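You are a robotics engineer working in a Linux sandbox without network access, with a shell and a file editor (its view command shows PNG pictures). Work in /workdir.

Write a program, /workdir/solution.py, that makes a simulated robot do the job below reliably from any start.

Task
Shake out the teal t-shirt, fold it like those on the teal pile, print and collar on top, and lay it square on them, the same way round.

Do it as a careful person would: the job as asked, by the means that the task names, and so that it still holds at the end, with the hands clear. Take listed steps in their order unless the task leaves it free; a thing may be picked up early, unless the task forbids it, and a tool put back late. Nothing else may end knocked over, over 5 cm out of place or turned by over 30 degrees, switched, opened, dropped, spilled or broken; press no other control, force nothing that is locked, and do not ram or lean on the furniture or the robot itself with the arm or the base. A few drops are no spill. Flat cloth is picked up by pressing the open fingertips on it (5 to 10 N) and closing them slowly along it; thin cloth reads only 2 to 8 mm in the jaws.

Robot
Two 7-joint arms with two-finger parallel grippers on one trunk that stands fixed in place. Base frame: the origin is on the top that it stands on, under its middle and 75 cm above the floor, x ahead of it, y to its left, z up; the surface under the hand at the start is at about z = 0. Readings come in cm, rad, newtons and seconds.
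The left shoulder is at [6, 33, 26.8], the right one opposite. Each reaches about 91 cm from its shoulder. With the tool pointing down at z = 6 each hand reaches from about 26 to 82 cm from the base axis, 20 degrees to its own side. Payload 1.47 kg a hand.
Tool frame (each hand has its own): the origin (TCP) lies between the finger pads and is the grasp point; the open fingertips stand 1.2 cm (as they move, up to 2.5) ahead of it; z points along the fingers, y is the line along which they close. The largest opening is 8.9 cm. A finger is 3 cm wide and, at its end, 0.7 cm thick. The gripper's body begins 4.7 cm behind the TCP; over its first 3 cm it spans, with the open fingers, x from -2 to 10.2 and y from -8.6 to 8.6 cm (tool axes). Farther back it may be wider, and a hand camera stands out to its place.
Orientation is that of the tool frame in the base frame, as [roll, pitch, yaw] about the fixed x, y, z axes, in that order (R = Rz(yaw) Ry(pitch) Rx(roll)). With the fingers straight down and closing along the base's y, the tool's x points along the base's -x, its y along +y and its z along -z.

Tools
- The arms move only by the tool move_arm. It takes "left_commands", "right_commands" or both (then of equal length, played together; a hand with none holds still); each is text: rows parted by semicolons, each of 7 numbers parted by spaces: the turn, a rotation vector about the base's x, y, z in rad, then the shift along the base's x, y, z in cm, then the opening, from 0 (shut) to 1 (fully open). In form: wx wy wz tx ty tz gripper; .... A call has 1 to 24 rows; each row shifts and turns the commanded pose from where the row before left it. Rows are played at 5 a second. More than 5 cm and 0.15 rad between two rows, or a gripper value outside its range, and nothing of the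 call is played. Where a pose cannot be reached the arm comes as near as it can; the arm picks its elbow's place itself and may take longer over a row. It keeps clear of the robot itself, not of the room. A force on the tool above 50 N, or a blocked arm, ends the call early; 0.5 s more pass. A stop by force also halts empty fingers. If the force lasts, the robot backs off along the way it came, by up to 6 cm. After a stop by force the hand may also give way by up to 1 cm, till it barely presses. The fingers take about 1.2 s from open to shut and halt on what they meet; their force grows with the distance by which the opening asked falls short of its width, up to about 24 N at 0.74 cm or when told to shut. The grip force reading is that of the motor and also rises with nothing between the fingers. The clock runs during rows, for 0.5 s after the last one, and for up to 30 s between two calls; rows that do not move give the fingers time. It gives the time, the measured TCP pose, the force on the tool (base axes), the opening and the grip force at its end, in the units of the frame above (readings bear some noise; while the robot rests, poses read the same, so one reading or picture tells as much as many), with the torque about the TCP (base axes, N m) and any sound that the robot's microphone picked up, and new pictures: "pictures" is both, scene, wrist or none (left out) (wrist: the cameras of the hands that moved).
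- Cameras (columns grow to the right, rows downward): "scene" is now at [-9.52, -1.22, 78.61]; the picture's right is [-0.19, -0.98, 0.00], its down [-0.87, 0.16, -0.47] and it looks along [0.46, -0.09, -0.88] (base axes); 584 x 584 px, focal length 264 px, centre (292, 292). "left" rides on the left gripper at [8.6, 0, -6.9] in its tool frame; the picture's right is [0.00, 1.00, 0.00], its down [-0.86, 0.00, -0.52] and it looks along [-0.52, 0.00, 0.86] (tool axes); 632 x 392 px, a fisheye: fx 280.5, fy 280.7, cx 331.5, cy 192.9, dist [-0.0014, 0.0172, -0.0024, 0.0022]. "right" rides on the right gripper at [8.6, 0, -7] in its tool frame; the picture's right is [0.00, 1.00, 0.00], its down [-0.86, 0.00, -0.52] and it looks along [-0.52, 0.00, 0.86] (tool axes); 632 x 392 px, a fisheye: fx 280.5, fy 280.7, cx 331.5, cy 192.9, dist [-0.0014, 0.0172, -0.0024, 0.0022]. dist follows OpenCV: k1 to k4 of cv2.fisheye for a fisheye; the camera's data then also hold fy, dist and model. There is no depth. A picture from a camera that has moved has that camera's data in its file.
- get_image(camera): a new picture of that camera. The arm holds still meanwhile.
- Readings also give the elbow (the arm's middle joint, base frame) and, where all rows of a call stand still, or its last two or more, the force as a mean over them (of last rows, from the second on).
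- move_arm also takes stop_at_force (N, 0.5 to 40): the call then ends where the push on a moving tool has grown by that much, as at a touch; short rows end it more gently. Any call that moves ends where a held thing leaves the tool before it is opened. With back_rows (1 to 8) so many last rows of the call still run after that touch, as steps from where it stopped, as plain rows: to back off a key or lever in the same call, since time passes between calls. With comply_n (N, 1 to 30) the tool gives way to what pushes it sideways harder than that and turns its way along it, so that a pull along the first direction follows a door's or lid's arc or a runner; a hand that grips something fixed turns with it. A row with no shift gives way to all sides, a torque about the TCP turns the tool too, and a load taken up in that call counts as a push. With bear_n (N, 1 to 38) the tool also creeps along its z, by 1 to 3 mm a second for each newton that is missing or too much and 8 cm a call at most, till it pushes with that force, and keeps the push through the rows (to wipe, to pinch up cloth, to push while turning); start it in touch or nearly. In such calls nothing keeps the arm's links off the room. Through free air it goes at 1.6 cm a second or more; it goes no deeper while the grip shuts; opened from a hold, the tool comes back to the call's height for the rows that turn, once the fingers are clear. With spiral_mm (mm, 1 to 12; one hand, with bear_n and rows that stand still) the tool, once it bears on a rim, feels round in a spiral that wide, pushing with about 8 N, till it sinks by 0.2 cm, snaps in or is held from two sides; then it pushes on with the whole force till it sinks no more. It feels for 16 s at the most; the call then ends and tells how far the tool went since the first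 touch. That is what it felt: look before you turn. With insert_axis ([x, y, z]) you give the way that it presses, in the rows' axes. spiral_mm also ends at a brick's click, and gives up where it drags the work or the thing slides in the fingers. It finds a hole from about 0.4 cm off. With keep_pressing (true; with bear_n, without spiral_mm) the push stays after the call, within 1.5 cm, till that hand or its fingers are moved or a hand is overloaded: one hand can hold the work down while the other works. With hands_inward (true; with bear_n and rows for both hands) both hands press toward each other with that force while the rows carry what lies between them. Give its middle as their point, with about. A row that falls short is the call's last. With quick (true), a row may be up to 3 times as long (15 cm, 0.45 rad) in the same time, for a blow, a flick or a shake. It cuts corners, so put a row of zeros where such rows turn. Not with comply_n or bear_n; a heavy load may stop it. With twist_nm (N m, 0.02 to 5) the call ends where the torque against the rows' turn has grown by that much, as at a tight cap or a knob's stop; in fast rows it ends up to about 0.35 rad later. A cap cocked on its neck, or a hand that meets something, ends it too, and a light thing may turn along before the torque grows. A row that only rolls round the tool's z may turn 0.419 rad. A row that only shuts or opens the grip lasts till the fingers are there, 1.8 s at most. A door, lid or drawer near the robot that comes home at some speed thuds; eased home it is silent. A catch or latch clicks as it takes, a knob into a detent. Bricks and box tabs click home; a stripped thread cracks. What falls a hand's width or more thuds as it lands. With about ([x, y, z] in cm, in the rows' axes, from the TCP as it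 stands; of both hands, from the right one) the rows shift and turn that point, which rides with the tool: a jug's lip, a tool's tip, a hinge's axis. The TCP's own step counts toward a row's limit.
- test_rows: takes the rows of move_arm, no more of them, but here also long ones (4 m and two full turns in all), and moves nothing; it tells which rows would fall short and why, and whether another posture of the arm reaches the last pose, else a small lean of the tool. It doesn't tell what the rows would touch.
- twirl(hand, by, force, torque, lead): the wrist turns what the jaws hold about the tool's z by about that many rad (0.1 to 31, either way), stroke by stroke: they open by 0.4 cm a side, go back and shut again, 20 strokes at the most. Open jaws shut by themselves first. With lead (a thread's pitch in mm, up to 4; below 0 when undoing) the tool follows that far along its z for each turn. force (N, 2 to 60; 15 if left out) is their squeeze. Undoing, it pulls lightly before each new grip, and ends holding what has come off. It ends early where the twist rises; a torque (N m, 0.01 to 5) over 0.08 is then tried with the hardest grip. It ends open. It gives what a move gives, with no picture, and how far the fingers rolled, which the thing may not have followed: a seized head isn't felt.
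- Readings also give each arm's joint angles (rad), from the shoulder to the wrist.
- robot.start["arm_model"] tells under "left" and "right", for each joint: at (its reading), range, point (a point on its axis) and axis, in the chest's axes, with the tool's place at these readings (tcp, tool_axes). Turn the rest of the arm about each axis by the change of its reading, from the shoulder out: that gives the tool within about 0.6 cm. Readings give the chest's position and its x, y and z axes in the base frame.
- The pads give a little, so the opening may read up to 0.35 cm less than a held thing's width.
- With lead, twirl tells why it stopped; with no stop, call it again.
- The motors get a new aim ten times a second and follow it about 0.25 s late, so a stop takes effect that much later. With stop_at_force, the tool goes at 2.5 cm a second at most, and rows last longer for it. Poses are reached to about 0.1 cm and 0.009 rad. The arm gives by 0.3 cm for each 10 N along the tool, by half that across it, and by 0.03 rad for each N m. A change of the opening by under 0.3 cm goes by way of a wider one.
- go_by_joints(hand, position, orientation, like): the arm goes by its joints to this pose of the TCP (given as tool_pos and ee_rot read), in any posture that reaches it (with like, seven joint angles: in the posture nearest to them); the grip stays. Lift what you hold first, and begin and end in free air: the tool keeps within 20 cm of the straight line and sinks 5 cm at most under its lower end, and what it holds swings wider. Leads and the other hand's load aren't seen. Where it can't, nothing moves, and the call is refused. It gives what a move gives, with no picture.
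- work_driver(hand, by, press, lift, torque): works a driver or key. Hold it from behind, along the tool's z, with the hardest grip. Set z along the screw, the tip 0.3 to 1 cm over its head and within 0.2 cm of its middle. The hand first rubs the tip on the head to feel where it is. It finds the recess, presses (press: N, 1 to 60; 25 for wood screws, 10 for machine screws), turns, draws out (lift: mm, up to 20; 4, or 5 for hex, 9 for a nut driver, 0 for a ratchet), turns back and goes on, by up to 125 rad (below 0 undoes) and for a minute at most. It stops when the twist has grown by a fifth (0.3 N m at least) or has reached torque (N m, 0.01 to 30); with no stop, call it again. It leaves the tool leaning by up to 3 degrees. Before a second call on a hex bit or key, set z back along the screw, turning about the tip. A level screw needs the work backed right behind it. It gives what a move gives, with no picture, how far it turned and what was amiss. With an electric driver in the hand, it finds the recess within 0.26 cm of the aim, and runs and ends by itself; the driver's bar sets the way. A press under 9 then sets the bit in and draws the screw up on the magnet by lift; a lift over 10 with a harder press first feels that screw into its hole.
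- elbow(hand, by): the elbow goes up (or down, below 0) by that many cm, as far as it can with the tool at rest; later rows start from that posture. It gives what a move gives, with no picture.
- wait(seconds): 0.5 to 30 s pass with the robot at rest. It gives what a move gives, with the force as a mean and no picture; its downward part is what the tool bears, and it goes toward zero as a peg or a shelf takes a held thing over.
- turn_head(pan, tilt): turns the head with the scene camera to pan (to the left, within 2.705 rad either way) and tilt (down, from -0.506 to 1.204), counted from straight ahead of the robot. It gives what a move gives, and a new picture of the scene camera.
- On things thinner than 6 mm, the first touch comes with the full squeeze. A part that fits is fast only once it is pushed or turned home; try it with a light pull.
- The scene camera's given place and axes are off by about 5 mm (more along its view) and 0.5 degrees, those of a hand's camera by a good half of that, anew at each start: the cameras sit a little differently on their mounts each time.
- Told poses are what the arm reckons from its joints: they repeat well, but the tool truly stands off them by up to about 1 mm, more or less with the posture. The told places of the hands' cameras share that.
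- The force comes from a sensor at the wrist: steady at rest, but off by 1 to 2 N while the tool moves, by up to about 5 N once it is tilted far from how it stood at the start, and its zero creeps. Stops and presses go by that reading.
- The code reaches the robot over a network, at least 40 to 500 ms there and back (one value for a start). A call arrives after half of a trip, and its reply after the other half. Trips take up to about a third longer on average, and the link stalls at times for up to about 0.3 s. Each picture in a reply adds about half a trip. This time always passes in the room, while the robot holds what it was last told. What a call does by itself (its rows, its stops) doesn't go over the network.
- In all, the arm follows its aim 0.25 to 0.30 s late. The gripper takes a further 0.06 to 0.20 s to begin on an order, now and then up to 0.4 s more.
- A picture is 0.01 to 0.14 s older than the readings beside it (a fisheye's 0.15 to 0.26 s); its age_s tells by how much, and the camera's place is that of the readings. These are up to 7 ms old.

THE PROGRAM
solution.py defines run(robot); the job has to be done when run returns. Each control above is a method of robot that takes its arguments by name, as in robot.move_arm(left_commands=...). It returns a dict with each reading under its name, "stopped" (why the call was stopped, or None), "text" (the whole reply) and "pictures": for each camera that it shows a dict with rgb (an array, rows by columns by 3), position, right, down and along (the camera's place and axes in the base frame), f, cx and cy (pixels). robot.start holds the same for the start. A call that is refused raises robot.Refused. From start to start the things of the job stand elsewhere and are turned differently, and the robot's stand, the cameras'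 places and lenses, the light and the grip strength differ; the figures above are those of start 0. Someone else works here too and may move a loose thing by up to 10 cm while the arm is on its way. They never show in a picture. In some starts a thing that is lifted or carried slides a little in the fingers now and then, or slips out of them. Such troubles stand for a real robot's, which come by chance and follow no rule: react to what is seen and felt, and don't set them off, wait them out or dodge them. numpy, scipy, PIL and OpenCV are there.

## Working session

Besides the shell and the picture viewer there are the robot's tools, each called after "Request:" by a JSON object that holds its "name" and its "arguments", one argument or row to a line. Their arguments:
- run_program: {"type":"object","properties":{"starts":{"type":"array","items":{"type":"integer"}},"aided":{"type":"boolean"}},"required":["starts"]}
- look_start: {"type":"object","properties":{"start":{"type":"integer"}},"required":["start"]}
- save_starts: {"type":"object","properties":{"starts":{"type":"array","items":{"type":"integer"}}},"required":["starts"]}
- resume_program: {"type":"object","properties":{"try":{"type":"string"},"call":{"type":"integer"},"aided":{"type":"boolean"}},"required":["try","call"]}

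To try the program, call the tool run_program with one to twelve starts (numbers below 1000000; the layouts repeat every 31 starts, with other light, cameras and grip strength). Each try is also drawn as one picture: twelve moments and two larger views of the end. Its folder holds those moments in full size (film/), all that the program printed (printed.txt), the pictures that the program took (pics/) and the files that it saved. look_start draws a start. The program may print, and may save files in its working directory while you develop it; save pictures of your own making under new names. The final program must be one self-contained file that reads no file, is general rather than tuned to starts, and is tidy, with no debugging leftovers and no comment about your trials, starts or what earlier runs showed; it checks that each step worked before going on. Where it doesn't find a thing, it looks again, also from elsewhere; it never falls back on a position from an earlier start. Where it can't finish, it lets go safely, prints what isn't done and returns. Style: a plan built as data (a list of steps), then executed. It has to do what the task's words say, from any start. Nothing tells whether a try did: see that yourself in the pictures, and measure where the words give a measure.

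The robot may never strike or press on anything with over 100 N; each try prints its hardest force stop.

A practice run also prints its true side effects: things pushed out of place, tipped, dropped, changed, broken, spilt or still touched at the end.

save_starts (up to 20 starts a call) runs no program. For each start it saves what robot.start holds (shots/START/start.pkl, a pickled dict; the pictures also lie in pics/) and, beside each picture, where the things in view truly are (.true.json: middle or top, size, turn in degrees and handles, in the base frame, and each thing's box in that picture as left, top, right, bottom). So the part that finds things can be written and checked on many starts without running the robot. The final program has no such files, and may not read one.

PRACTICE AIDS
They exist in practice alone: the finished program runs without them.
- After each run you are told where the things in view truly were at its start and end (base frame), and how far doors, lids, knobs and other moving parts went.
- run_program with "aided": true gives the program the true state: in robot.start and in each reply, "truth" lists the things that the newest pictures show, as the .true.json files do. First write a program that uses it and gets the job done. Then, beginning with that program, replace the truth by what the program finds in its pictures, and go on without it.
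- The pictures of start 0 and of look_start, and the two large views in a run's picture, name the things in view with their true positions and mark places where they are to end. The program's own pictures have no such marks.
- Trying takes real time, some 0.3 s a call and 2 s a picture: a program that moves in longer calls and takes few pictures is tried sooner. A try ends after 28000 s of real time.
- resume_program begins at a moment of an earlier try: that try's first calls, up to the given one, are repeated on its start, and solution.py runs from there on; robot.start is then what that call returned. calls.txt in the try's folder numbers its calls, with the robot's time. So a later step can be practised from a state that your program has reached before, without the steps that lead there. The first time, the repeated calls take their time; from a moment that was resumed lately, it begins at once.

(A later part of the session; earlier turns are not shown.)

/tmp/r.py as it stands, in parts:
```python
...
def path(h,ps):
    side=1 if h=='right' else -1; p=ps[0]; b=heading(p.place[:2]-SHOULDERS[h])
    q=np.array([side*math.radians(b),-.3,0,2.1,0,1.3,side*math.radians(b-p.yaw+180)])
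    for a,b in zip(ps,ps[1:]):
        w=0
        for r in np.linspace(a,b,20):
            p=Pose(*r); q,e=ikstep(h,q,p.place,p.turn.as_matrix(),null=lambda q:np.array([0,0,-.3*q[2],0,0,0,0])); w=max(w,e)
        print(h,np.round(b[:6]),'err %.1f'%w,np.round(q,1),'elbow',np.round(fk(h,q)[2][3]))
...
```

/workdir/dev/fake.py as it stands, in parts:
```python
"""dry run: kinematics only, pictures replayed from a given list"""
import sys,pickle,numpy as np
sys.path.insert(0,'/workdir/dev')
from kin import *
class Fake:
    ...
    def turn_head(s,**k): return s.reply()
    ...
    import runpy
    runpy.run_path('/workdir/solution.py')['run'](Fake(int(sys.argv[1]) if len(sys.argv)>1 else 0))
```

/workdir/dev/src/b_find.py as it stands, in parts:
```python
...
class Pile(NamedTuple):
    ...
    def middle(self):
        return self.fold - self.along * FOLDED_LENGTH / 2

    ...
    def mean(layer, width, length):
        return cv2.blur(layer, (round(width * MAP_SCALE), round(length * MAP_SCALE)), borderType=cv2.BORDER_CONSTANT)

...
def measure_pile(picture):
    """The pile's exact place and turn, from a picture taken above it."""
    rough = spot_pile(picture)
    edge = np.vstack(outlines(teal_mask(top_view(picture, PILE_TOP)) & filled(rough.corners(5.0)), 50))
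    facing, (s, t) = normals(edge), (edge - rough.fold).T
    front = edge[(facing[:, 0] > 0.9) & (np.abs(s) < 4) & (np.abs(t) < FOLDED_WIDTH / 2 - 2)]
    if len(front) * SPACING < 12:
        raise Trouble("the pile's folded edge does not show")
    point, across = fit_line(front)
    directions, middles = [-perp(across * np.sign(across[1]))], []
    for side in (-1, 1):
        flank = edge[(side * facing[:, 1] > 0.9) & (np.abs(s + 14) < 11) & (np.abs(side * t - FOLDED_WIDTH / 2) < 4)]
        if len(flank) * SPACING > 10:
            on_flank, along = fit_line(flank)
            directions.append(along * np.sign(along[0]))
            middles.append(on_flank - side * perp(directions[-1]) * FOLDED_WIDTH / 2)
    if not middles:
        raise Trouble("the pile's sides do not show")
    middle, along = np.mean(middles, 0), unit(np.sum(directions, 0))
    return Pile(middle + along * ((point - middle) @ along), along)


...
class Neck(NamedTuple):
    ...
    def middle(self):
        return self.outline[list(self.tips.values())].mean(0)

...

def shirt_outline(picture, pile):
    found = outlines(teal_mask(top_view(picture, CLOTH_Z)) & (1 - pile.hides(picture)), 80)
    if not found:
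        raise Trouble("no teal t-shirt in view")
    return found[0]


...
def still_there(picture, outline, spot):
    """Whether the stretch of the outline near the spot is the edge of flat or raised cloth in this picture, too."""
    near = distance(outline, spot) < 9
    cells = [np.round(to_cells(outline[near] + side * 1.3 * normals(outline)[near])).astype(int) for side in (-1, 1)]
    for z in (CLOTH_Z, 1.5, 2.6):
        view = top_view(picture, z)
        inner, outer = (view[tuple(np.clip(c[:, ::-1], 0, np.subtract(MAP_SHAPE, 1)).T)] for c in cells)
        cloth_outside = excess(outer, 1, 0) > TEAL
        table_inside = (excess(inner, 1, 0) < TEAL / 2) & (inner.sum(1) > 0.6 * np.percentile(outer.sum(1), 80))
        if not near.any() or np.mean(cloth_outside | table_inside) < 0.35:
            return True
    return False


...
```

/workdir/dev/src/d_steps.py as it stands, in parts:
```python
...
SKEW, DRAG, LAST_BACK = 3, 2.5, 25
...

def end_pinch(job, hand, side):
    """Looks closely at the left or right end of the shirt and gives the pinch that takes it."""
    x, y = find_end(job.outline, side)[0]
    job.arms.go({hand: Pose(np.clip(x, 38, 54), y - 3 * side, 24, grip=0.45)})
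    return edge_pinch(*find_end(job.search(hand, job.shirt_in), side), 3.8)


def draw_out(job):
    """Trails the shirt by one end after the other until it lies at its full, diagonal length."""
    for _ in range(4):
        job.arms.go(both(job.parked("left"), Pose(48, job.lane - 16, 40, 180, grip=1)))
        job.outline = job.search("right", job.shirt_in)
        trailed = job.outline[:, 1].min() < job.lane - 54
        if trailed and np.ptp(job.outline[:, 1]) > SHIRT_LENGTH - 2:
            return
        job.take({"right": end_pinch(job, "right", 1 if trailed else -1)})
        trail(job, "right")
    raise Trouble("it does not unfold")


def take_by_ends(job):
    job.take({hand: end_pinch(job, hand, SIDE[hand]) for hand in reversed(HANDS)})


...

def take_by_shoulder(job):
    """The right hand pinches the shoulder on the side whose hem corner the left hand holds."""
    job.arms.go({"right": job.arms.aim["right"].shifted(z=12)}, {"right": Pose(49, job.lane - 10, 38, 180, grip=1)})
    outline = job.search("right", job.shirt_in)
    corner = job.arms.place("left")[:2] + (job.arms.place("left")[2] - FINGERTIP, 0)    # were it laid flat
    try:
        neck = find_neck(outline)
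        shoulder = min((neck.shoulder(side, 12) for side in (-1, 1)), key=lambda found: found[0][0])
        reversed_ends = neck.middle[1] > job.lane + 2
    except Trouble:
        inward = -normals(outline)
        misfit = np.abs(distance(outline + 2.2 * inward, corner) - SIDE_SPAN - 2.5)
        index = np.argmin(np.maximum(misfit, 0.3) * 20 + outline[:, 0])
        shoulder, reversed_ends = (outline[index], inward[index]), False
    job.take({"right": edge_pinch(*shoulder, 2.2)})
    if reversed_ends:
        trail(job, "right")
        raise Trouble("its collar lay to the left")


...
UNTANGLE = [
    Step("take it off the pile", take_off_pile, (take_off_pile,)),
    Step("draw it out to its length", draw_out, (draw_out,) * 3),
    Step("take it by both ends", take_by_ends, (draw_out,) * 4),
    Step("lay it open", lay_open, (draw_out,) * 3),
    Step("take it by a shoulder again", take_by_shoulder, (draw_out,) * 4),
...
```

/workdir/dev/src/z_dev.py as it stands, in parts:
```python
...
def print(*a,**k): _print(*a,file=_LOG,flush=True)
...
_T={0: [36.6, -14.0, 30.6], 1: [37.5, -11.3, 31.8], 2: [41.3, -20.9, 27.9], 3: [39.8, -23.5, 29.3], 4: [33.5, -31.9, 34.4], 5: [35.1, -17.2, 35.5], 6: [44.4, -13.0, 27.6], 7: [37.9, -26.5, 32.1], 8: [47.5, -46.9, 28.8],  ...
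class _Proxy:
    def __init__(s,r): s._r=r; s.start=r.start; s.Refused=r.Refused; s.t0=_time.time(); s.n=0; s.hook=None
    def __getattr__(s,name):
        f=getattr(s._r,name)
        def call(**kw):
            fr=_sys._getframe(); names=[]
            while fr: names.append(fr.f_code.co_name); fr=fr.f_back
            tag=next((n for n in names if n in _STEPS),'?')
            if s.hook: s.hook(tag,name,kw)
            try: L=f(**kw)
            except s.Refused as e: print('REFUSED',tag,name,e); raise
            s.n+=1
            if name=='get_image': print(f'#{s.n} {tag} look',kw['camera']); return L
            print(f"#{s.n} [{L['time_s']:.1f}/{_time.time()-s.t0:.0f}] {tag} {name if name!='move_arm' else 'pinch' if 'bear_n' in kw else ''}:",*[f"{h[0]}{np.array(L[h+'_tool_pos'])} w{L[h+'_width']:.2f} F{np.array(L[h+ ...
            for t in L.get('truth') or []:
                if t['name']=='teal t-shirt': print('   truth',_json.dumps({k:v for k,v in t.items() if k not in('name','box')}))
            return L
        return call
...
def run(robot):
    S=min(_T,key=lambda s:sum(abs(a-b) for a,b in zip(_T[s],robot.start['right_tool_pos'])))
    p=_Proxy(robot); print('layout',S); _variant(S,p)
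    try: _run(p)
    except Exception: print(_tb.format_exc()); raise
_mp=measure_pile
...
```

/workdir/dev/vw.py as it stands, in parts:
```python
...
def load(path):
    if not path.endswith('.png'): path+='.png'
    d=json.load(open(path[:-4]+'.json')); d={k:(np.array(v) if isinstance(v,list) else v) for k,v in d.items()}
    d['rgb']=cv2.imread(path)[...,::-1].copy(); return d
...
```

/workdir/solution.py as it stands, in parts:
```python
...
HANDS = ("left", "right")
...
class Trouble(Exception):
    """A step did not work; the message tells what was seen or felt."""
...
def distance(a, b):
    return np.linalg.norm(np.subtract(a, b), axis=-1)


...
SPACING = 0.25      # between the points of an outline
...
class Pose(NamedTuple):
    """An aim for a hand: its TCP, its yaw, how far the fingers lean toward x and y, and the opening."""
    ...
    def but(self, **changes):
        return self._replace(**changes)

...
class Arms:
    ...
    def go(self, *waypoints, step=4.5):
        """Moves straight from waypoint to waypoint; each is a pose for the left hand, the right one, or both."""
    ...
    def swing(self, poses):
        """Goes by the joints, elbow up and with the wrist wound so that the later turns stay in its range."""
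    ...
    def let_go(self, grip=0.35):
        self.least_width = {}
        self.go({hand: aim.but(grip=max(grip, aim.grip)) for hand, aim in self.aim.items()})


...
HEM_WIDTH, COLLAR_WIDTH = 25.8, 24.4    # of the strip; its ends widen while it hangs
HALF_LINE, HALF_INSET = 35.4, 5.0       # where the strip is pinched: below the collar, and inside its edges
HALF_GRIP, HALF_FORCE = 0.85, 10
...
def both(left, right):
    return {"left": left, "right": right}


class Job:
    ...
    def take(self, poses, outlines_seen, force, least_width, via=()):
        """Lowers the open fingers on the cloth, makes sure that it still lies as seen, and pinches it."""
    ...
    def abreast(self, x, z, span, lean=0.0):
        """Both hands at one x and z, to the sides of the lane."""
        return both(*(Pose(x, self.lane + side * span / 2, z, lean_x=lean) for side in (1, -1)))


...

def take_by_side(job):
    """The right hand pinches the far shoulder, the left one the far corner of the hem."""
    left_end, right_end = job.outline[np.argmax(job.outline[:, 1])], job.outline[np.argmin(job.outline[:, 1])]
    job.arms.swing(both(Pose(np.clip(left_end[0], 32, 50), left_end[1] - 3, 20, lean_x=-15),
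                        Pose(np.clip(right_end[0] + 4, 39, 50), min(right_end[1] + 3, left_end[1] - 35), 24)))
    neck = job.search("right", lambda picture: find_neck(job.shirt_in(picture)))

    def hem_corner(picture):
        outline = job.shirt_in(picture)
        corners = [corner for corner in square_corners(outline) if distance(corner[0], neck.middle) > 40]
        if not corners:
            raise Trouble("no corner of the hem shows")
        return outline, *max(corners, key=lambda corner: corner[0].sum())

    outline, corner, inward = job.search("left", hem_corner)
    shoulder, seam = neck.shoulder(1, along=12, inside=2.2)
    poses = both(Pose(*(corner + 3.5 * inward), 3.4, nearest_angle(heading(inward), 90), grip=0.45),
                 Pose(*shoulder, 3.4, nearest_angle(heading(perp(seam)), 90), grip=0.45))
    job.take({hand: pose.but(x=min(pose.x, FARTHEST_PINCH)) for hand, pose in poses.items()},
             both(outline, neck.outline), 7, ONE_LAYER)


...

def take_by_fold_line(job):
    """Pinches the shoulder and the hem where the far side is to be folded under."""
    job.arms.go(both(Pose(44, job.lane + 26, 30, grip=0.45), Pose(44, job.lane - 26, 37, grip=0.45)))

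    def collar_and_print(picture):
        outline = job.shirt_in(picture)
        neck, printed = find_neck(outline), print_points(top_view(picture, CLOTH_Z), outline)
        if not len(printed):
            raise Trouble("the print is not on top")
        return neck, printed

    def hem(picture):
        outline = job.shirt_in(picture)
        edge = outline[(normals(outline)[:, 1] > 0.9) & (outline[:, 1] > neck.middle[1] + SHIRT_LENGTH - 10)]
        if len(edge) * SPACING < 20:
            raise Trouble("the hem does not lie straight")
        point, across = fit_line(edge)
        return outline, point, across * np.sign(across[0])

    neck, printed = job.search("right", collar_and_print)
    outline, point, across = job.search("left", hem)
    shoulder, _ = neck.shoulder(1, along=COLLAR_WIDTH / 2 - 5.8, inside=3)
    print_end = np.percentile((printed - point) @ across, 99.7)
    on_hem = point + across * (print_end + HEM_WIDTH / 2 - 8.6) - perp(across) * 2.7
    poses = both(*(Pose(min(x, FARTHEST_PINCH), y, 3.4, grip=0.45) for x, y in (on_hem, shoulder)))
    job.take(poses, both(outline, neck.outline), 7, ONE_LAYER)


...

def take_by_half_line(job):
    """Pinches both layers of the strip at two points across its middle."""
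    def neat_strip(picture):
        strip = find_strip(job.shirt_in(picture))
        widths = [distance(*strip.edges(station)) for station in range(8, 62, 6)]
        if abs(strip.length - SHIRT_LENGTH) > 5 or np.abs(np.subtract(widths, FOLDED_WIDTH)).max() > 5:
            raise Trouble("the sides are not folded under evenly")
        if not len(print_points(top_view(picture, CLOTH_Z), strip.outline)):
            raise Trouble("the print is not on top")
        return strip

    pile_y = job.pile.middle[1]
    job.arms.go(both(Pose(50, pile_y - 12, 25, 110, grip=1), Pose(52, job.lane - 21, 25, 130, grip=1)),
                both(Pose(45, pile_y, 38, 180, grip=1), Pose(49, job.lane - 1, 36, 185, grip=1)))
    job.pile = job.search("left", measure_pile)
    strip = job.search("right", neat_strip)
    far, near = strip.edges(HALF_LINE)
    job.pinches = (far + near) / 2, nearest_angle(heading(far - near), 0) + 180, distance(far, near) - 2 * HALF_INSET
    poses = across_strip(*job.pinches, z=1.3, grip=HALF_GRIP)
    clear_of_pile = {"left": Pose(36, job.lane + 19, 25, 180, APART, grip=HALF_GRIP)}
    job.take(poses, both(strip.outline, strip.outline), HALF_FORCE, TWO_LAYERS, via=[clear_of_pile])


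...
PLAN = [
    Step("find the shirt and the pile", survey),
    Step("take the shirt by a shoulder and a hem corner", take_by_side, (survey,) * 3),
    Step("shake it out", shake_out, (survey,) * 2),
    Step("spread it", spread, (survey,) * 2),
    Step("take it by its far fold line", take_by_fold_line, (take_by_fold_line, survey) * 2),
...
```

```bash
cd /workdir/dev; python3 - <<'E'
s=open('src/b_find.py').read()
s=s.replace("near = distance(outline, spot) < 9\n","near = np.argsort(distance(outline, spot))[:round(16 / SPACING)]\n").replace("if not near.any() or np.mean","if np.mean")
open('src/b_find.py','w').write(s)
s=open('src/z_dev.py').read()
import re
s=re.sub(r"_T=\{0:.*\n","",s)
s=s.replace("S=min(_T,key=lambda s:sum(abs(a-b) for a,b in zip(_T[s],robot.start['right_tool_pos'])))","S=min(_T,key=lambda s:sum(abs(a-b) for a,b in zip(_T[s],[*robot.start['right_tool_pos'],*robot.start['left_tool_pos']])))")
s=s.replace("    except Exception: print(_tb.format_exc()); raise","    except _Enough: print('enough')\n    except Exception: print(_tb.format_exc()); raise")
s=s.replace("class _Proxy:","class _Enough(Exception): pass\nclass _Proxy:")
s=s.replace("            s.n+=1\n","            s.n+=1; s.t=L.get('time_s',0)\n").replace("s.n=0;","s.n=0; s.t=0;")
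s+='''def _swap(name,new):
    for steps in (PLAN,UNTANGLE):
        for k,st in enumerate(steps):
            steps[k]=st._replace(do=new if st.do.__name__==name else st.do,again_from=tuple(new if f.__name__==name else f for f in st.again_from))
def _wrap(name,before=None,after=None):
    old=next(st.do for st in PLAN+UNTANGLE if st.do.__name__==name)
    def new(job):
        if before: before(job)
        old(job)
        if after: after(job)
    new.__name__=name; _swap(name,new)
'''
open('src/z_dev.py','w').write(s)
E
cat > mk2.sh <<'E'
#!/bin/bash
# mk2.sh [variant file | final]
cd /workdir/dev/src
if [ "$1" = final ]; then cat [a-d]_*.py > /workdir/solution.py; else
python3 - > /tmp/tab.py <<'P'
import pickle,glob
T={}
for f in glob.glob('/workdir/shots/*/start.pkl'):
    n=int(f.split('/')[-2])
    if n>=100: p=pickle.load(open(f,'rb')); T[n]=[*p['right_tool_pos'],*p['left_tool_pos']]
print('_T=',T)
P
cat [a-d]_*.py z_dev.py /tmp/tab.py ${1:+../$1} > /workdir/solution.py; fi
python3 -m py_compile /workdir/solution.py
E
cat > v2.py <<'E'
def _variant(S,proxy):
    V={105:dict(DRAG=0),106:{},107:dict(DRAG=5),108:dict(SKEW=0),109:dict(HALF_INSET=5.,COLLAR_WIDTH=24.8),
       110:dict(DRAG=0,HALF_INSET=5.,COLLAR_WIDTH=24.8,HALF_GRIP=.75,HALF_FORCE=7),111:dict(HALF_GRIP=.7,HALF_FORCE=7)}.get(S,{})
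    globals().update(V); print('variant',' '.join(f'{k[-6:]}={v}' for k,v in V.items()))
    drop={112:('left','spread'),113:('right','spread'),114:('left','fold_sides'),116:('right','fold_sides'),115:('mid','take_by_side')}.get(S)
    def hook(tag,name,kw):
        if drop and proxy.t>185: raise _Enough
        if name=='move_arm' and tag in('back_off','draw_out','lay_open') and max(kw.get(h+'_commands','').count(';') for h in HANDS)>6: kw['pictures']='scene'
    proxy.hook=hook
    done=[]
    def induce(job):
        if done: return
        done.append(1); a=job.arms
        if drop[0]=='mid':
            a.swing(both(Pose(44,job.lane+40,30),Pose(42,job.lane-10,24)))
            job.take({'right':Pose(36,job.outline[:,1].mean()-5,6,grip=.7)}); a.go({'right':a.aim['right'].but(z=30)})
            _swap_ways(); raise Trouble('induced')
        if drop[1]=='fold_sides': a.go(job.abreast(50,20,job.span),job.abreast(49.5,54,job.span+2,20))
        a.let_go(hands=[drop[0]]); raise Trouble('induced')
    def _swap_ways(): pass
    if drop:
        if drop[0]=='mid': PLAN[1]=PLAN[1]._replace(again_from=(draw_out,survey,survey,draw_out))
        _wrap(drop[1],before=induce)
        def stop(job):
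            if done: raise _Enough
        if drop[1]!='fold_sides': _wrap('fold_sides',before=stop)
        else: _wrap('take_by_fold_line',after=stop)
    else:
        def look(job):
            a=job.arms; y=job.pile.middle[1]
            a.go(both(Pose(47,y+3,30,120,grip=1),Pose(44,y-35,26,95,grip=1)),{'left':Pose(45,y,40,180,grip=1)}); a.look('left')
        _wrap('pat_flat',before=look)
        def side(job):
            a=job.arms; y=job.pile.middle[1]
            a.go({'right':Pose(38,y-27,15,90,0,25,1)}); a.look('right')
            if S==105: job.robot.turn_head(pan=0,tilt=0.)
        _wrap('inspect',before=side)
        PLAN[-1]=PLAN[-1]._replace(again_from=())
        UNTANGLE[-1]=UNTANGLE[-1]._replace(again_from=())
E
./mk2.sh v2.py
cat > fake3.py <<'E'
"""dry run: pictures of run 013, synthetic outlines in the recovery"""
import sys,glob; sys.path.insert(0,'/workdir/dev')
from fake import *; from vw import load
n=int(sys.argv[1]); src=int(sys.argv[2]) if len(sys.argv)>2 else 0
class F2(Fake):
    def __init__(s):
        super().__init__(n); s.P={c:[load(f) for f in sorted(glob.glob(f'/workdir/runs/013_start{src}/pics/*_{c}.png'))] for c in('left','right','scene')}
    def reply(s):
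        r=super().reply()
        for h in s.q: r[h+'_width']=max(s.w[h],.7)
        return r
    def get_image(s,camera):
        fr=sys._getframe(); names=[]
        while fr: names.append(fr.f_code.co_name); fr=fr.f_back
        k={'take_by_side':1,'take_by_fold_line':3,'take_by_half_line':5,'inspect':7}
        k=next((k[x] for x in names if x in k),1)+('take' in names); s.names=names
        r=s.reply(); r['pictures']={camera:s.P[camera][min(k,len(s.P[camera])-1)]}; return r
    def elbow(s,hand,by): return s.reply()
G={}; exec(compile(open('/workdir/solution.py').read(),'solution.py','exec'),G)
F=F2(); so=G['shirt_outline']; cnt=[0]
def shirt_outline(p,pile):
    lane=pile.middle[1]-50.8
    if 'take_by_shoulder' in F.names: P=[(60,lane+25),(28,lane+12),(33,lane-8),(45,lane-33),(58,lane-33)]
    elif 'draw_out' in F.names or 'take_by_ends' in F.names:
        cnt[0]+='end_pinch' not in F.names
        P=[[(44,lane+24),(34,lane),(44,-8),(52,lane)],[(45,lane-12),(37,lane-25),(47,lane-62),(54,lane-25)],[(44,lane+15),(36,lane-10),(47,lane-62),(55,lane-10)]][min(cnt[0]-1,2)]
    else: return so(p,pile)
    return G['outlines'](G['filled'](np.array(P,float)),10)[0]
G['shirt_outline']=shirt_outline
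G['run'](F)
E
cd /tmp; for a in "105 0" "106 4" "112 0" "113 4" "114 3" "115 0" "116 4"; do echo "== $a"; python3 /workdir/dev/fake3.py $a 2>&1 | sort | uniq -c | tail -8; grep -vE "^(#|neck)" log.txt | cut -c1-150; tail -2 log.txt | cut -c1-60; done
```

```text
== 105 0
      1    !! right short 0.0 q7 2.74 q4 1.49
      1    !! right short 0.0 q7 2.75 q4 1.41
layout 105
variant DRAG=0
pile [53.83, 41.93] 0.69
strip collar [ 40.7 -46.2] dir 89.4 L 68.4 8:-12.9/13.1 20:-12.8/13.5 35:-13.1/13.9 50:-13.3/13.7 63:-13.3/13.8
The shirt lies folded on the pile.
#51 inspect look left
The shirt lies folded on the pile.
== 106 4
      1    !! right short 0.0 q7 2.78 q4 1.36
      1    !! right short 0.0 q7 2.78 q4 1.52
layout 106
variant 
pile [54.28, 32.09] 1.22
strip collar [ 41.6 -55.1] dir 89.9 L 69.1 8:-11.9/13.0 20:-11.6/14.1 35:-11.9/14.5 50:-12.1/14.6 63:-12.5/14.3
The shirt lies folded on the pile.
#49 inspect look left
The shirt lies folded on the pile.
== 112 0
      1    !! right short 0.0 q7 2.49 q4 1.82
      1    !! right short 0.0 q7 2.49 q4 1.90
      1    !! right short 0.0 q7 2.78 q4 1.87
      2    !! right short 0.0 q7 3.05 q4 2.48
      1    !! right short 0.0 q7 3.05 q4 2.49
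      2    !! right short 0.0 q7 3.05 q4 2.73
      1    !! right short 0.0 q7 3.05 q4 2.74
layout 112
variant 
Could not spread it: induced.
enough
#77 [156.6/2] take_by_fold_line pinch: l[55.7 18.4  3.4] w0.
enough
== 113 4
      1    !! right short 0.0 q7 2.43 q4 1.83
      2    !! right short 0.0 q7 2.62 q4 2.69
      1    !! right short 0.0 q7 2.76 q4 2.70
      1    !! right short 0.0 q7 2.93 q4 2.85
      2    !! right short 0.0 q7 3.05 q4 2.86
layout 113
variant 
Could not spread it: induced.
enough
#77 [152.6/2] take_by_fold_line pinch: l[57.3  9.   3.4] w0.
enough
== 114 3
      1    !! right short 0.0 q7 2.41 q4 1.64
      1    !! right short 0.0 q7 2.41 q4 1.82
      1    !! right short 0.0 q7 2.61 q4 1.86
      2    !! right short 0.0 q7 2.94 q4 2.57
      1    !! right short 0.0 q7 3.05 q4 2.58
      3    !! right short 0.0 q7 3.05 q4 2.80
layout 114
variant 
Could not fold its sides under: induced.
enough
#88 [170.8/2] take_by_fold_line pinch: l[55.7 14.9  3.4] w0.
enough
== 115 0
      1    !! right short 0.0 q7 2.49 q4 1.82
      1    !! right short 0.0 q7 2.49 q4 2.18
      1    !! right short 0.0 q7 2.78 q4 1.87
      2    !! right short 0.0 q7 3.05 q4 2.48
      1    !! right short 0.0 q7 3.05 q4 2.49
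      2    !! right short 0.0 q7 3.05 q4 2.73
      1    !! right short 0.0 q7 3.05 q4 2.74
layout 115
variant 
Could not take the shirt by a shoulder and a hem corner: induced.
enough
#71 [148.8/2] take_by_fold_line pinch: l[55.7 18.4  3.4] w0.
enough
== 116 4
      1    !! right short 13.5 q7 0.03 q4 0.00
     10    !! right short 13.5 q7 0.04 q4 0.00
      1    !! right short 16.9 q7 0.66 q4 0.00
      1    !! right short 16.9 q7 1.08 q4 1.19
      1    !! right short 17.0 q7 0.63 q4 0.00
layout 116
variant 
Could not fold its sides under: induced.
Could not draw it out to its length: the right hand fell short of its aim.
Could not draw it out to its length: the right hand fell short of its aim.
Could not draw it out to its length: the right hand fell short of its aim.
Could not draw it out to its length: the right hand fell short of its aim.
Not done: draw it out to its length; take it by both ends; lay it open; take it by a shoulder again; shake it out; spread it; take it by its far fold 
#38 [72.4/2] back_off : l[46.  33.3 34. ] w8.87 F[0. 0. 0.] 
Not done: draw it out to its length; take it by both ends; l
```

```bash
cd /workdir/dev; wc -l src/*; cat mk2.sh; cat v2.py; cat src/d_steps.py
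```

```text
  157 src/a_base.py
  195 src/b_find.py
  153 src/c_arms.py
  386 src/d_steps.py
   59 src/z_dev.py
  950 total
#!/bin/bash
# mk2.sh [variant file | final]
cd /workdir/dev/src
if [ "$1" = final ]; then cat [a-d]_*.py > /workdir/solution.py; else
python3 - > /tmp/tab.py <<'P'
import pickle,glob
T={}
for f in glob.glob('/workdir/shots/*/start.pkl'):
    n=int(f.split('/')[-2])
    if n>=100: p=pickle.load(open(f,'rb')); T[n]=[*p['right_tool_pos'],*p['left_tool_pos']]
print('_T=',T)
P
cat [a-d]_*.py z_dev.py /tmp/tab.py ${1:+../$1} > /workdir/solution.py; fi
python3 -m py_compile /workdir/solution.py
def _variant(S,proxy):
    V={105:dict(DRAG=0),106:{},107:dict(DRAG=5),108:dict(SKEW=0),109:dict(HALF_INSET=5.,COLLAR_WIDTH=24.8),
       110:dict(DRAG=0,HALF_INSET=5.,COLLAR_WIDTH=24.8,HALF_GRIP=.75,HALF_FORCE=7),111:dict(HALF_GRIP=.7,HALF_FORCE=7)}.get(S,{})
    globals().update(V); print('variant',' '.join(f'{k[-6:]}={v}' for k,v in V.items()))
    drop={112:('left','spread'),113:('right','spread'),114:('left','fold_sides'),116:('right','fold_sides'),115:('mid','take_by_side')}.get(S)
    def hook(tag,name,kw):
        if drop and proxy.t>185: raise _Enough
        if name=='move_arm' and tag in('back_off','draw_out','lay_open') and max(kw.get(h+'_commands','').count(';') for h in HANDS)>6: kw['pictures']='scene'
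    proxy.hook=hook
    done=[]
    def induce(job):
        if done: return
        done.append(1); a=job.arms
        if drop[0]=='mid':
            a.swing(both(Pose(44,job.lane+40,30),Pose(42,job.lane-10,24)))
            job.take({'right':Pose(36,job.outline[:,1].mean()-5,6,grip=.7)}); a.go({'right':a.aim['right'].but(z=30)})
            _swap_ways(); raise Trouble('induced')
        if drop[1]=='fold_sides': a.go(job.abreast(50,20,job.span),job.abreast(49.5,54,job.span+2,20))
        a.let_go(hands=[drop[0]]); raise Trouble('induced')
    def _swap_ways(): pass
    if drop:
        if drop[0]=='mid': PLAN[1]=PLAN[1]._replace(again_from=(draw_out,survey,survey,draw_out))
        _wrap(drop[1],before=induce)
        def stop(job):
            if done: raise _Enough
        if drop[1]!='fold_sides': _wrap('fold_sides',before=stop)
        else: _wrap('take_by_fold_line',after=stop)
    else:
        def look(job):
            a=job.arms; y=job.pile.middle[1]
            a.go(both(Pose(47,y+3,30,120,grip=1),Pose(44,y-35,26,95,grip=1)),{'left':Pose(45,y,40,180,grip=1)}); a.look('left')
        _wrap('pat_flat',before=look)
        def side(job):
            a=job.arms; y=job.pile.middle[1]
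            a.go({'right':Pose(38,y-27,15,90,0,25,1)}); a.look('right')
            if S==105: job.robot.turn_head(pan=0,tilt=0.)
        _wrap('inspect',before=side)
        PLAN[-1]=PLAN[-1]._replace(again_from=())
        UNTANGLE[-1]=UNTANGLE[-1]._replace(again_from=())
# ---------------------------------------------------------------- the steps

BESIDE_PILE = 50.8          # from the pile's middle to that of the spread shirt
SIDE_SPAN = 57.4            # between the hands when they hold a shoulder and a hem corner
FARTHEST_PINCH = 57.3       # x up to which both fingertips are on the table
STRIP_X = 40.5              # where the strip's centre line is laid
HEM_WIDTH, COLLAR_WIDTH = 26.4, 25.8    # of the strip; its collar end widens while it hangs
HALF_LINE, HALF_INSET = 36.0, 5.3       # where the strip is pinched: below the collar, and inside its edges
HALF_GRIP, HALF_FORCE = 0.78, 8
SKEW, DRAG, LAST_BACK = 3, 2.5, 25
APART = 10                  # lean that keeps the wrists apart when the hands are close


def both(left, right):
    return {"left": left, "right": right}


def edge_pinch(point, inward, depth):
    """Open fingers so far inside a point of the cloth's edge, closing along that edge."""
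    x, y = point + depth * inward
    return Pose(min(x, FARTHEST_PINCH), y, 3.4, nearest_angle(heading(inward), 90), grip=0.45)


class Job:
    def __init__(self, robot):
        self.robot, self.arms = robot, Arms(robot)
        self.pile = self.outline = self.span = self.pinches = None

    @property
    def lane(self):
        """The y about which the shirt is spread and folded."""
        return self.pile.middle[1] - BESIDE_PILE

    def search(self, hand, finder):
        """What the finder finds in the hand's picture; failing that, in pictures from nearby."""
        home = self.arms.aim[hand]
        for shift in ((0, 0, 0), (3, 0, 8), (4, -8, 4), (4, 8, 4)):
            if any(shift):
                self.arms.go({hand: home.shifted(*shift)})
            try:
                return finder(self.arms.look(hand))
            except Trouble as trouble:
                missed = trouble
        self.arms.go({hand: home})
        raise missed

    def shirt_in(self, picture):
        return shirt_outline(picture, self.pile)

    def take(self, poses, seen=None, force=7, least_width=ONE_LAYER, via=()):
        """Lowers the open fingers on the cloth, makes sure that it still lies as seen, and pinches it."""
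        self.arms.go(*via, {hand: pose.shifted(z=7) for hand, pose in poses.items()}, poses)
        for hand, outline in (seen or {}).items():
            if not still_there(self.arms.look(hand), outline, poses[hand].place[:2]):
                raise Trouble("the shirt no longer lies where it was seen")
        self.span = distance(*(aim[:2] for aim in self.arms.aim.values()))
        self.arms.pinch(poses, force, least_width)

    def abreast(self, x, z, span, lean=0.0, aside=0.0):
        """Both hands at one x and z, to the sides of the lane."""
        return {hand: Pose(x, self.lane + aside + SIDE[hand] * span / 2, z, lean_x=lean) for hand in HANDS}

    def parked(self, hand):
        return Pose(46, self.lane + SIDE[hand] * 52, 34, 100, grip=1)


def survey(job):
    for turn in (None, (0.0, 1.05), (0.4, 0.95), (-0.4, 0.95)):
        if turn:
            job.robot.turn_head(pan=turn[0], tilt=turn[1])
        try:
            picture = job.arms.look("scene")
            job.pile = spot_pile(picture)
            job.outline = job.shirt_in(picture)
            return
        except Trouble as trouble:
            missed = trouble
    raise missed


def take_by_side(job):
    """The right hand pinches the far shoulder, the left one the far corner of the hem."""
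    def hem_corner(picture):
        outline = job.shirt_in(picture)
        return outline, find_hem_corner(outline, neck)

    left_end, right_end = (find_end(job.outline, SIDE[hand])[0] for hand in HANDS)
    job.arms.swing(both(Pose(np.clip(left_end[0], 32, 50), left_end[1] - 3, 20, lean_x=-15),
                        Pose(np.clip(right_end[0] + 4, 39, 50), min(right_end[1] + 3, left_end[1] - 35), 24)))
    neck = job.search("right", lambda picture: find_neck(job.shirt_in(picture)))
    outline, corner = job.search("left", hem_corner)
    job.take(both(edge_pinch(*corner, 4.4), edge_pinch(*neck.shoulder(1, 12), 2.2)), both(outline, neck.outline))


def shake(job, span, aside=0.0):
    """Lifts the shirt taut, carries it beyond the table's edge and shakes it there."""
    high, low = job.abreast(68, 52, span, 45, aside), job.abreast(68, 40, span, 45, aside)
    job.arms.go(job.abreast(40, 30, np.clip(job.span, 46, span), 0, aside), job.abreast(46, 53, span - 5, 20, aside), high)
    beats = [low, low, high, high] * 2 + [low]
    job.arms.play({hand: [beat[hand] for beat in beats] for hand in HANDS}, quick=True)


def shake_out(job):
    shake(job, SIDE_SPAN)


def spread(job):
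    """Draws the shirt over the table's edge toward the robot, so that it lies flat."""
    def at(x, z, lean, hem_ahead=0):
        poses = job.abreast(x, z, SIDE_SPAN, lean)
        return both(poses["left"].shifted(x=-hem_ahead), poses["right"])

    job.arms.go(at(66, 14, 10), at(48, 7, -15), at(30, 6, -35, 2.5), at(25, 5, -38, 3.4))
    job.arms.let_go()
    job.arms.go({hand: aim.shifted(x=3, z=6) for hand, aim in job.arms.aim.items()})


def take_by_fold_line(job):
    """Pinches the shoulder and the hem where the far side is to be folded under."""
    def collar_and_print(picture):
        outline = job.shirt_in(picture)
        neck, printed = find_neck(outline), print_points(top_view(picture, CLOTH_Z), outline)
        if not len(printed):
            raise Trouble("the print is not on top")
        return neck, printed

    def hem(picture):
        outline = job.shirt_in(picture)
        return outline, *find_hem(outline, neck)

    job.arms.go(both(Pose(44, job.lane + 26, 30, grip=0.45), Pose(44, job.lane - 26, 37, grip=0.45)))
    neck, printed = job.search("right", collar_and_print)
    outline, point, across = job.search("left", hem)
    print_end = np.percentile((printed - point) @ across, 99.7)
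    on_hem = point + across * (print_end + HEM_WIDTH / 2 - 8.6)
    poses = both(edge_pinch(on_hem, -perp(across), 2.7), edge_pinch(*neck.shoulder(1, COLLAR_WIDTH / 2 - 5.8), 3))
    job.take({hand: pose.but(yaw=90) for hand, pose in poses.items()}, both(outline, neck.outline))


def fold_sides(job):
    """The far side drops behind the lifted fold line; the near one is laid down first and then covered."""
    span, widths = job.span + 2, both(HEM_WIDTH, COLLAR_WIDTH)

    def at(x, z, lean, slack=0):
        return job.abreast(x, z, span - slack, lean, aside=-1)

    job.arms.go(at(50, 20, 0, slack=2), at(49.5, 54, 20))
    job.arms.go(at(49.5, 52, 15), {hand: pose.shifted(x=-widths[hand] / 2, z=widths[hand])
                                   for hand, pose in at(STRIP_X + 0.7, 4.7, -28).items()}, step=3)
    job.arms.go({hand: pose.shifted(x=widths[hand] / 2) for hand, pose in at(STRIP_X + 0.9, 4.5, -35).items()}, step=3)
    job.arms.let_go(0.3)
    job.arms.go({hand: aim.shifted(x=3, z=4.5) for hand, aim in job.arms.aim.items()})


def take_by_half_line(job):
    """Pinches both layers of the strip at two points across its middle."""
    def neat_strip(picture):
        strip = find_strip(job.shirt_in(picture))
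        widths = [distance(*strip.edges(station)) for station in range(8, 62, 6)]
        if abs(strip.length - SHIRT_LENGTH) > 5 or np.abs(np.subtract(widths, FOLDED_WIDTH)).max() > 5:
            raise Trouble("the sides are not folded under evenly")
        if not len(print_points(top_view(picture, CLOTH_Z), strip.outline)):
            raise Trouble("the print is not on top")
        return strip

    pile_y = job.pile.middle[1]
    job.arms.go(both(Pose(50, pile_y - 12, 25, 110, grip=1), Pose(52, job.lane - 21, 25, 130, grip=1)),
                both(Pose(45, pile_y, 38, 180, grip=1), Pose(49, job.lane - 1, 36, 185, grip=1)))
    job.pile = job.search("left", measure_pile)
    strip = job.search("right", neat_strip)
    far, near = strip.edges(HALF_LINE)
    job.pinches = ((far + near) / 2, nearest_angle(heading(far - near), 180) + SKEW, distance(far, near) - 2 * HALF_INSET)
    clear_of_pile = {"left": Pose(36, job.lane + 19, 25, 180, APART, grip=HALF_GRIP)}
    job.take(across_strip(*job.pinches, z=1.3, grip=HALF_GRIP), both(strip.outline, strip.outline),
             HALF_FORCE, TWO_LAYERS, via=[clear_of_pile])


def across_strip(middle, yaw, span, z, left_back=0.0, right_in=APART, grip=0.0):
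    """Fingertips to both sides of the middle, leaning toward each other; the left ones also toward the collar."""
    out = way(yaw)
    left = Pose(*(middle + out * span / 2), z, yaw, *(perp(out) * left_back - out * APART), grip)
    right = Pose(*(middle - out * span / 2), z, yaw + 5, *(out * right_in), grip)
    return both(left.by_fingertips(), right.by_fingertips())


def halve(job):
    """Lifts the strip until both halves hang side by side."""
    middle, yaw, span = job.pinches
    job.arms.go(across_strip(middle, yaw, span + 0.5, 14, 18),
                across_strip(np.array([middle[0] - 3, max(middle[1], -12)]), yaw, span + 0.5, 40, 30), step=3.5)
    job.arms.keep_elbows_up()


def lay_on_pile(job):
    """Turns the shirt in the air, sets its ends on the pile's collar edge and lays it down toward the fold."""
    middle, yaw, span = job.pinches
    pile, span = job.pile, span + 0.5
    pile_yaw = heading(pile.along) + 90
    stretch = float(np.clip(2.4 * (pile.fold[1] - span / 2 - 17), APART, 42))   # lean that the right arm's reach needs

    def over_pile(before_fold, height, left_back, spare):
        return across_strip(pile.fold - pile.along * before_fold, pile_yaw, span, PILE_TOP + height, left_back,
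                            max(APART, stretch - spare))

    halfway = np.array([35, (middle[1] + pile.fold[1]) / 2 - 3])
    job.arms.go(across_strip(halfway, (yaw + pile_yaw) / 2, span, 42, 36),
                over_pile(31, 38, 38, 7), over_pile(35, 36.5, 38, 7), step=3)
    job.arms.keep_elbows_up()
    job.arms.go(over_pile(35, 35.5 - DRAG, 38, 7), over_pile(19.5 + DRAG, 19.5, 30, 12),
                over_pile(3.4 + DRAG, 3, LAST_BACK, 0), over_pile(3.0, 2.6, LAST_BACK, 0), step=2.5)
    job.arms.let_go(0.3)
    left, right = job.arms.aim.values()
    job.arms.go(both(left.shifted(x=2, y=1, z=7), right.shifted(x=-1, y=-5, z=6)))


def pat_flat(job):
    """Presses the fold flat, and the place where the sleeves lie inside."""
    pile = job.pile
    job.arms.go({"right": Pose(44, pile.middle[1] - 35, 26, 95, grip=1)})
    for before_fold, height, lean in ((2.5, 1.4, 0), (23, 2.0, -20)):
        for aside in (8.5, -8.5):
            spot = pile.fold - pile.along * before_fold + perp(pile.along) * aside
            pose = Pose(*spot, PILE_TOP + height, 180, lean, grip=0.6).by_fingertips()
            job.arms.go(*({"left": pose.shifted(z=z)} for z in (7, 0, 0, 7)), step=3.5)


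def inspect(job):
    """Looks at the pile from above and compares the shirt's edges with the pile's."""
    pile = job.pile
    job.arms.go({"left": Pose(45, pile.middle[1], 40, 180, grip=1)})
    view = top_view(job.arms.look("left"), PILE_TOP + 1)
    found = outlines(teal_mask(view) & filled(pile.corners(15)))
    if not found or not len(print_points(view, found[0])):
        raise Trouble("the print does not show on the pile")
    s, t = (found[0] - pile.middle) @ pile.along, (found[0] - pile.middle) @ perp(pile.along)
    over = max(np.abs(s).max() - FOLDED_LENGTH / 2 - 1.4, np.abs(t).max() - FOLDED_WIDTH / 2 - 1)
    if over > 2.5:
        raise Trouble(f"the shirt overhangs the pile by {over:.1f} cm")


# ---------------------------------------------------------------- a shirt that has slipped or lies crumpled

def trail(job, hand):
    """Lifts the shirt by one hand and lays it down lengthwise, trailing from that hand's side."""
    arms, other = job.arms, "left" if hand == "right" else "right"
    arms.let_go(hands=[other])
    arms.least_width[hand] = ONE_LAYER
    arms.go({other: arms.aim[other].shifted(y=12 * SIDE[other], z=5)}, {other: job.parked(other)})
    x, y, z = arms.place(hand)
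    if hand == "right":
        path = [Pose(43, job.lane + 20, 80, 90, 50, 50), Pose(45, job.lane - 20, 42, 90, 10, 10), Pose(47, job.lane - 60, 5)]
    else:
        path = [Pose(43, -4, 78, 90, 50, -45), Pose(44, job.lane + 36, 45, 90, 10), Pose(44, job.lane + 24, 7)]
    arms.go(*({hand: pose} for pose in [arms.aim[hand].but(x=np.clip(x, 30, 56), z=max(z, 45), lean_x=20), *path]))
    arms.let_go(hands=[hand])
    arms.go({hand: arms.aim[hand].shifted(z=12)})


def back_off(job):
    """Lays down what still hangs from a hand, lets go and raises the hands."""
    arms = job.arms
    carriers = [hand for hand in HANDS if arms.holds(hand) and arms.place(hand)[2] > 8]
    arms.least_width = {}
    if carriers:
        trail(job, carriers[-1])
    arms.let_go()
    arms.go({hand: aim.but(z=max(aim.z, 14)) for hand, aim in arms.aim.items()})


def take_off_pile(job):
    spot = job.pile.fold - job.pile.along * 25 - perp(job.pile.along) * 8
    job.arms.go({"left": job.parked("left").shifted(y=12)})
    job.take({"right": Pose(*spot, PILE_TOP + 5, 60, grip=0.45)})
    trail(job, "right")


def end_pinch(job, hand, side):
    """Looks closely at the left or right end of the shirt and gives the pinch that takes it."""
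    x, y = find_end(job.outline, side)[0]
    job.arms.go({hand: Pose(np.clip(x, 38, 54), y - 3 * side, 24, grip=0.45)})
    return edge_pinch(*find_end(job.search(hand, job.shirt_in), side), 3.8)


def draw_out(job):
    """Trails the shirt by one end after the other until it lies at its full, diagonal length."""
    for _ in range(4):
        job.arms.go(both(job.parked("left"), Pose(48, job.lane - 16, 40, 180, grip=1)))
        job.outline = job.search("right", job.shirt_in)
        trailed = job.outline[:, 1].min() < job.lane - 54
        if trailed and np.ptp(job.outline[:, 1]) > SHIRT_LENGTH - 2:
            return
        job.take({"right": end_pinch(job, "right", 1 if trailed else -1)})
        trail(job, "right")
    raise Trouble("it does not unfold")


def take_by_ends(job):
    job.take({hand: end_pinch(job, hand, SIDE[hand]) for hand in reversed(HANDS)})


def lay_open(job):
    """Shakes the shirt by its diagonal and lays its hanging side on the table; the left hand keeps hold."""
    span = min(job.span, 72)
    aside = 37 - span / 2
    shake(job, span, aside)
    job.arms.go(job.abreast(50, 56, span, 20, aside), job.abreast(26, 53, span, -20, aside))
    job.arms.go(job.abreast(64, 14, span, 0, aside), step=3)
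    job.arms.go({"right": job.arms.aim["right"].but(x=54, z=6)})
    job.arms.let_go(hands=["right"])


def take_by_shoulder(job):
    """The right hand pinches the shoulder on the side whose hem corner the left hand holds."""
    job.arms.go({"right": job.arms.aim["right"].shifted(z=12)}, {"right": Pose(49, job.lane - 10, 38, 180, grip=1)})
    outline = job.search("right", job.shirt_in)
    corner = job.arms.place("left")[:2] + (job.arms.place("left")[2] - FINGERTIP, 0)    # were it laid flat
    try:
        neck = find_neck(outline)
        shoulder = min((neck.shoulder(side, 12) for side in (-1, 1)), key=lambda found: found[0][0])
        reversed_ends = neck.middle[1] > job.lane + 2
    except Trouble:
        inward = -normals(outline)
        misfit = np.abs(distance(outline + 2.2 * inward, corner) - SIDE_SPAN - 2.5)
        index = np.argmin(np.maximum(misfit, 0.3) * 20 + outline[:, 0])
        shoulder, reversed_ends = (outline[index], inward[index]), False
    job.take({"right": edge_pinch(*shoulder, 2.2)})
    if reversed_ends:
        trail(job, "right")
        raise Trouble("its collar lay to the left")


# ---------------------------------------------------------------- the plan

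class Step(NamedTuple):
    what: str
    do: Callable
    again_from: tuple = ()      # the steps to go on from after its first, second, ... failure


PLAN = [
    Step("find the shirt and the pile", survey),
    Step("take the shirt by a shoulder and a hem corner", take_by_side, (survey, survey, draw_out) * 2),
    Step("shake it out", shake_out, (draw_out,) * 3),
    Step("spread it", spread, (draw_out,) * 3),
    Step("take it by its far fold line", take_by_fold_line, (take_by_fold_line, survey) * 4),
    Step("fold its sides under", fold_sides, (draw_out,) * 3),
    Step("take it across its middle", take_by_half_line, (take_by_half_line, take_by_half_line, draw_out) * 2),
    Step("fold it in half", halve, (draw_out,) * 2),
    Step("lay it on the pile", lay_on_pile, (draw_out,) * 2),
    Step("pat it flat", pat_flat, (inspect,)),
    Step("see that it lies square", inspect, (take_off_pile,)),
]

UNTANGLE = [
    Step("take it off the pile", take_off_pile, (take_off_pile,)),
    Step("draw it out to its length", draw_out, (draw_out,) * 3),
    Step("take it by both ends", take_by_ends, (draw_out,) * 4),
    Step("lay it open", lay_open, (draw_out,) * 3),
    Step("take it by a shoulder again", take_by_shoulder, (draw_out,) * 4),
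    *PLAN[2:],
]


def steps_from(first):
    return next(steps[k:] for steps in (PLAN, UNTANGLE) for k, step in enumerate(steps) if step.do is first)


def run(robot):
    job, to_do = Job(robot), list(PLAN)
    ways_on = {step.do: list(step.again_from) for step in PLAN + UNTANGLE}
    while to_do:
        step = to_do[0]
        try:
            step.do(job)
            to_do.pop(0)
        except (Trouble, robot.Refused) as trouble:
            print(f"Could not {step.what}: {trouble}.")
            for _ in range(2):
                with suppress(Trouble, robot.Refused):
                    back_off(job)
                    break
            if not ways_on[step.do]:
                print("Not done: " + "; ".join(step.what for step in to_do) + ".")
                return
            to_do = steps_from(ways_on[step.do].pop(0))
    print("The shirt lies folded on the pile.")
```

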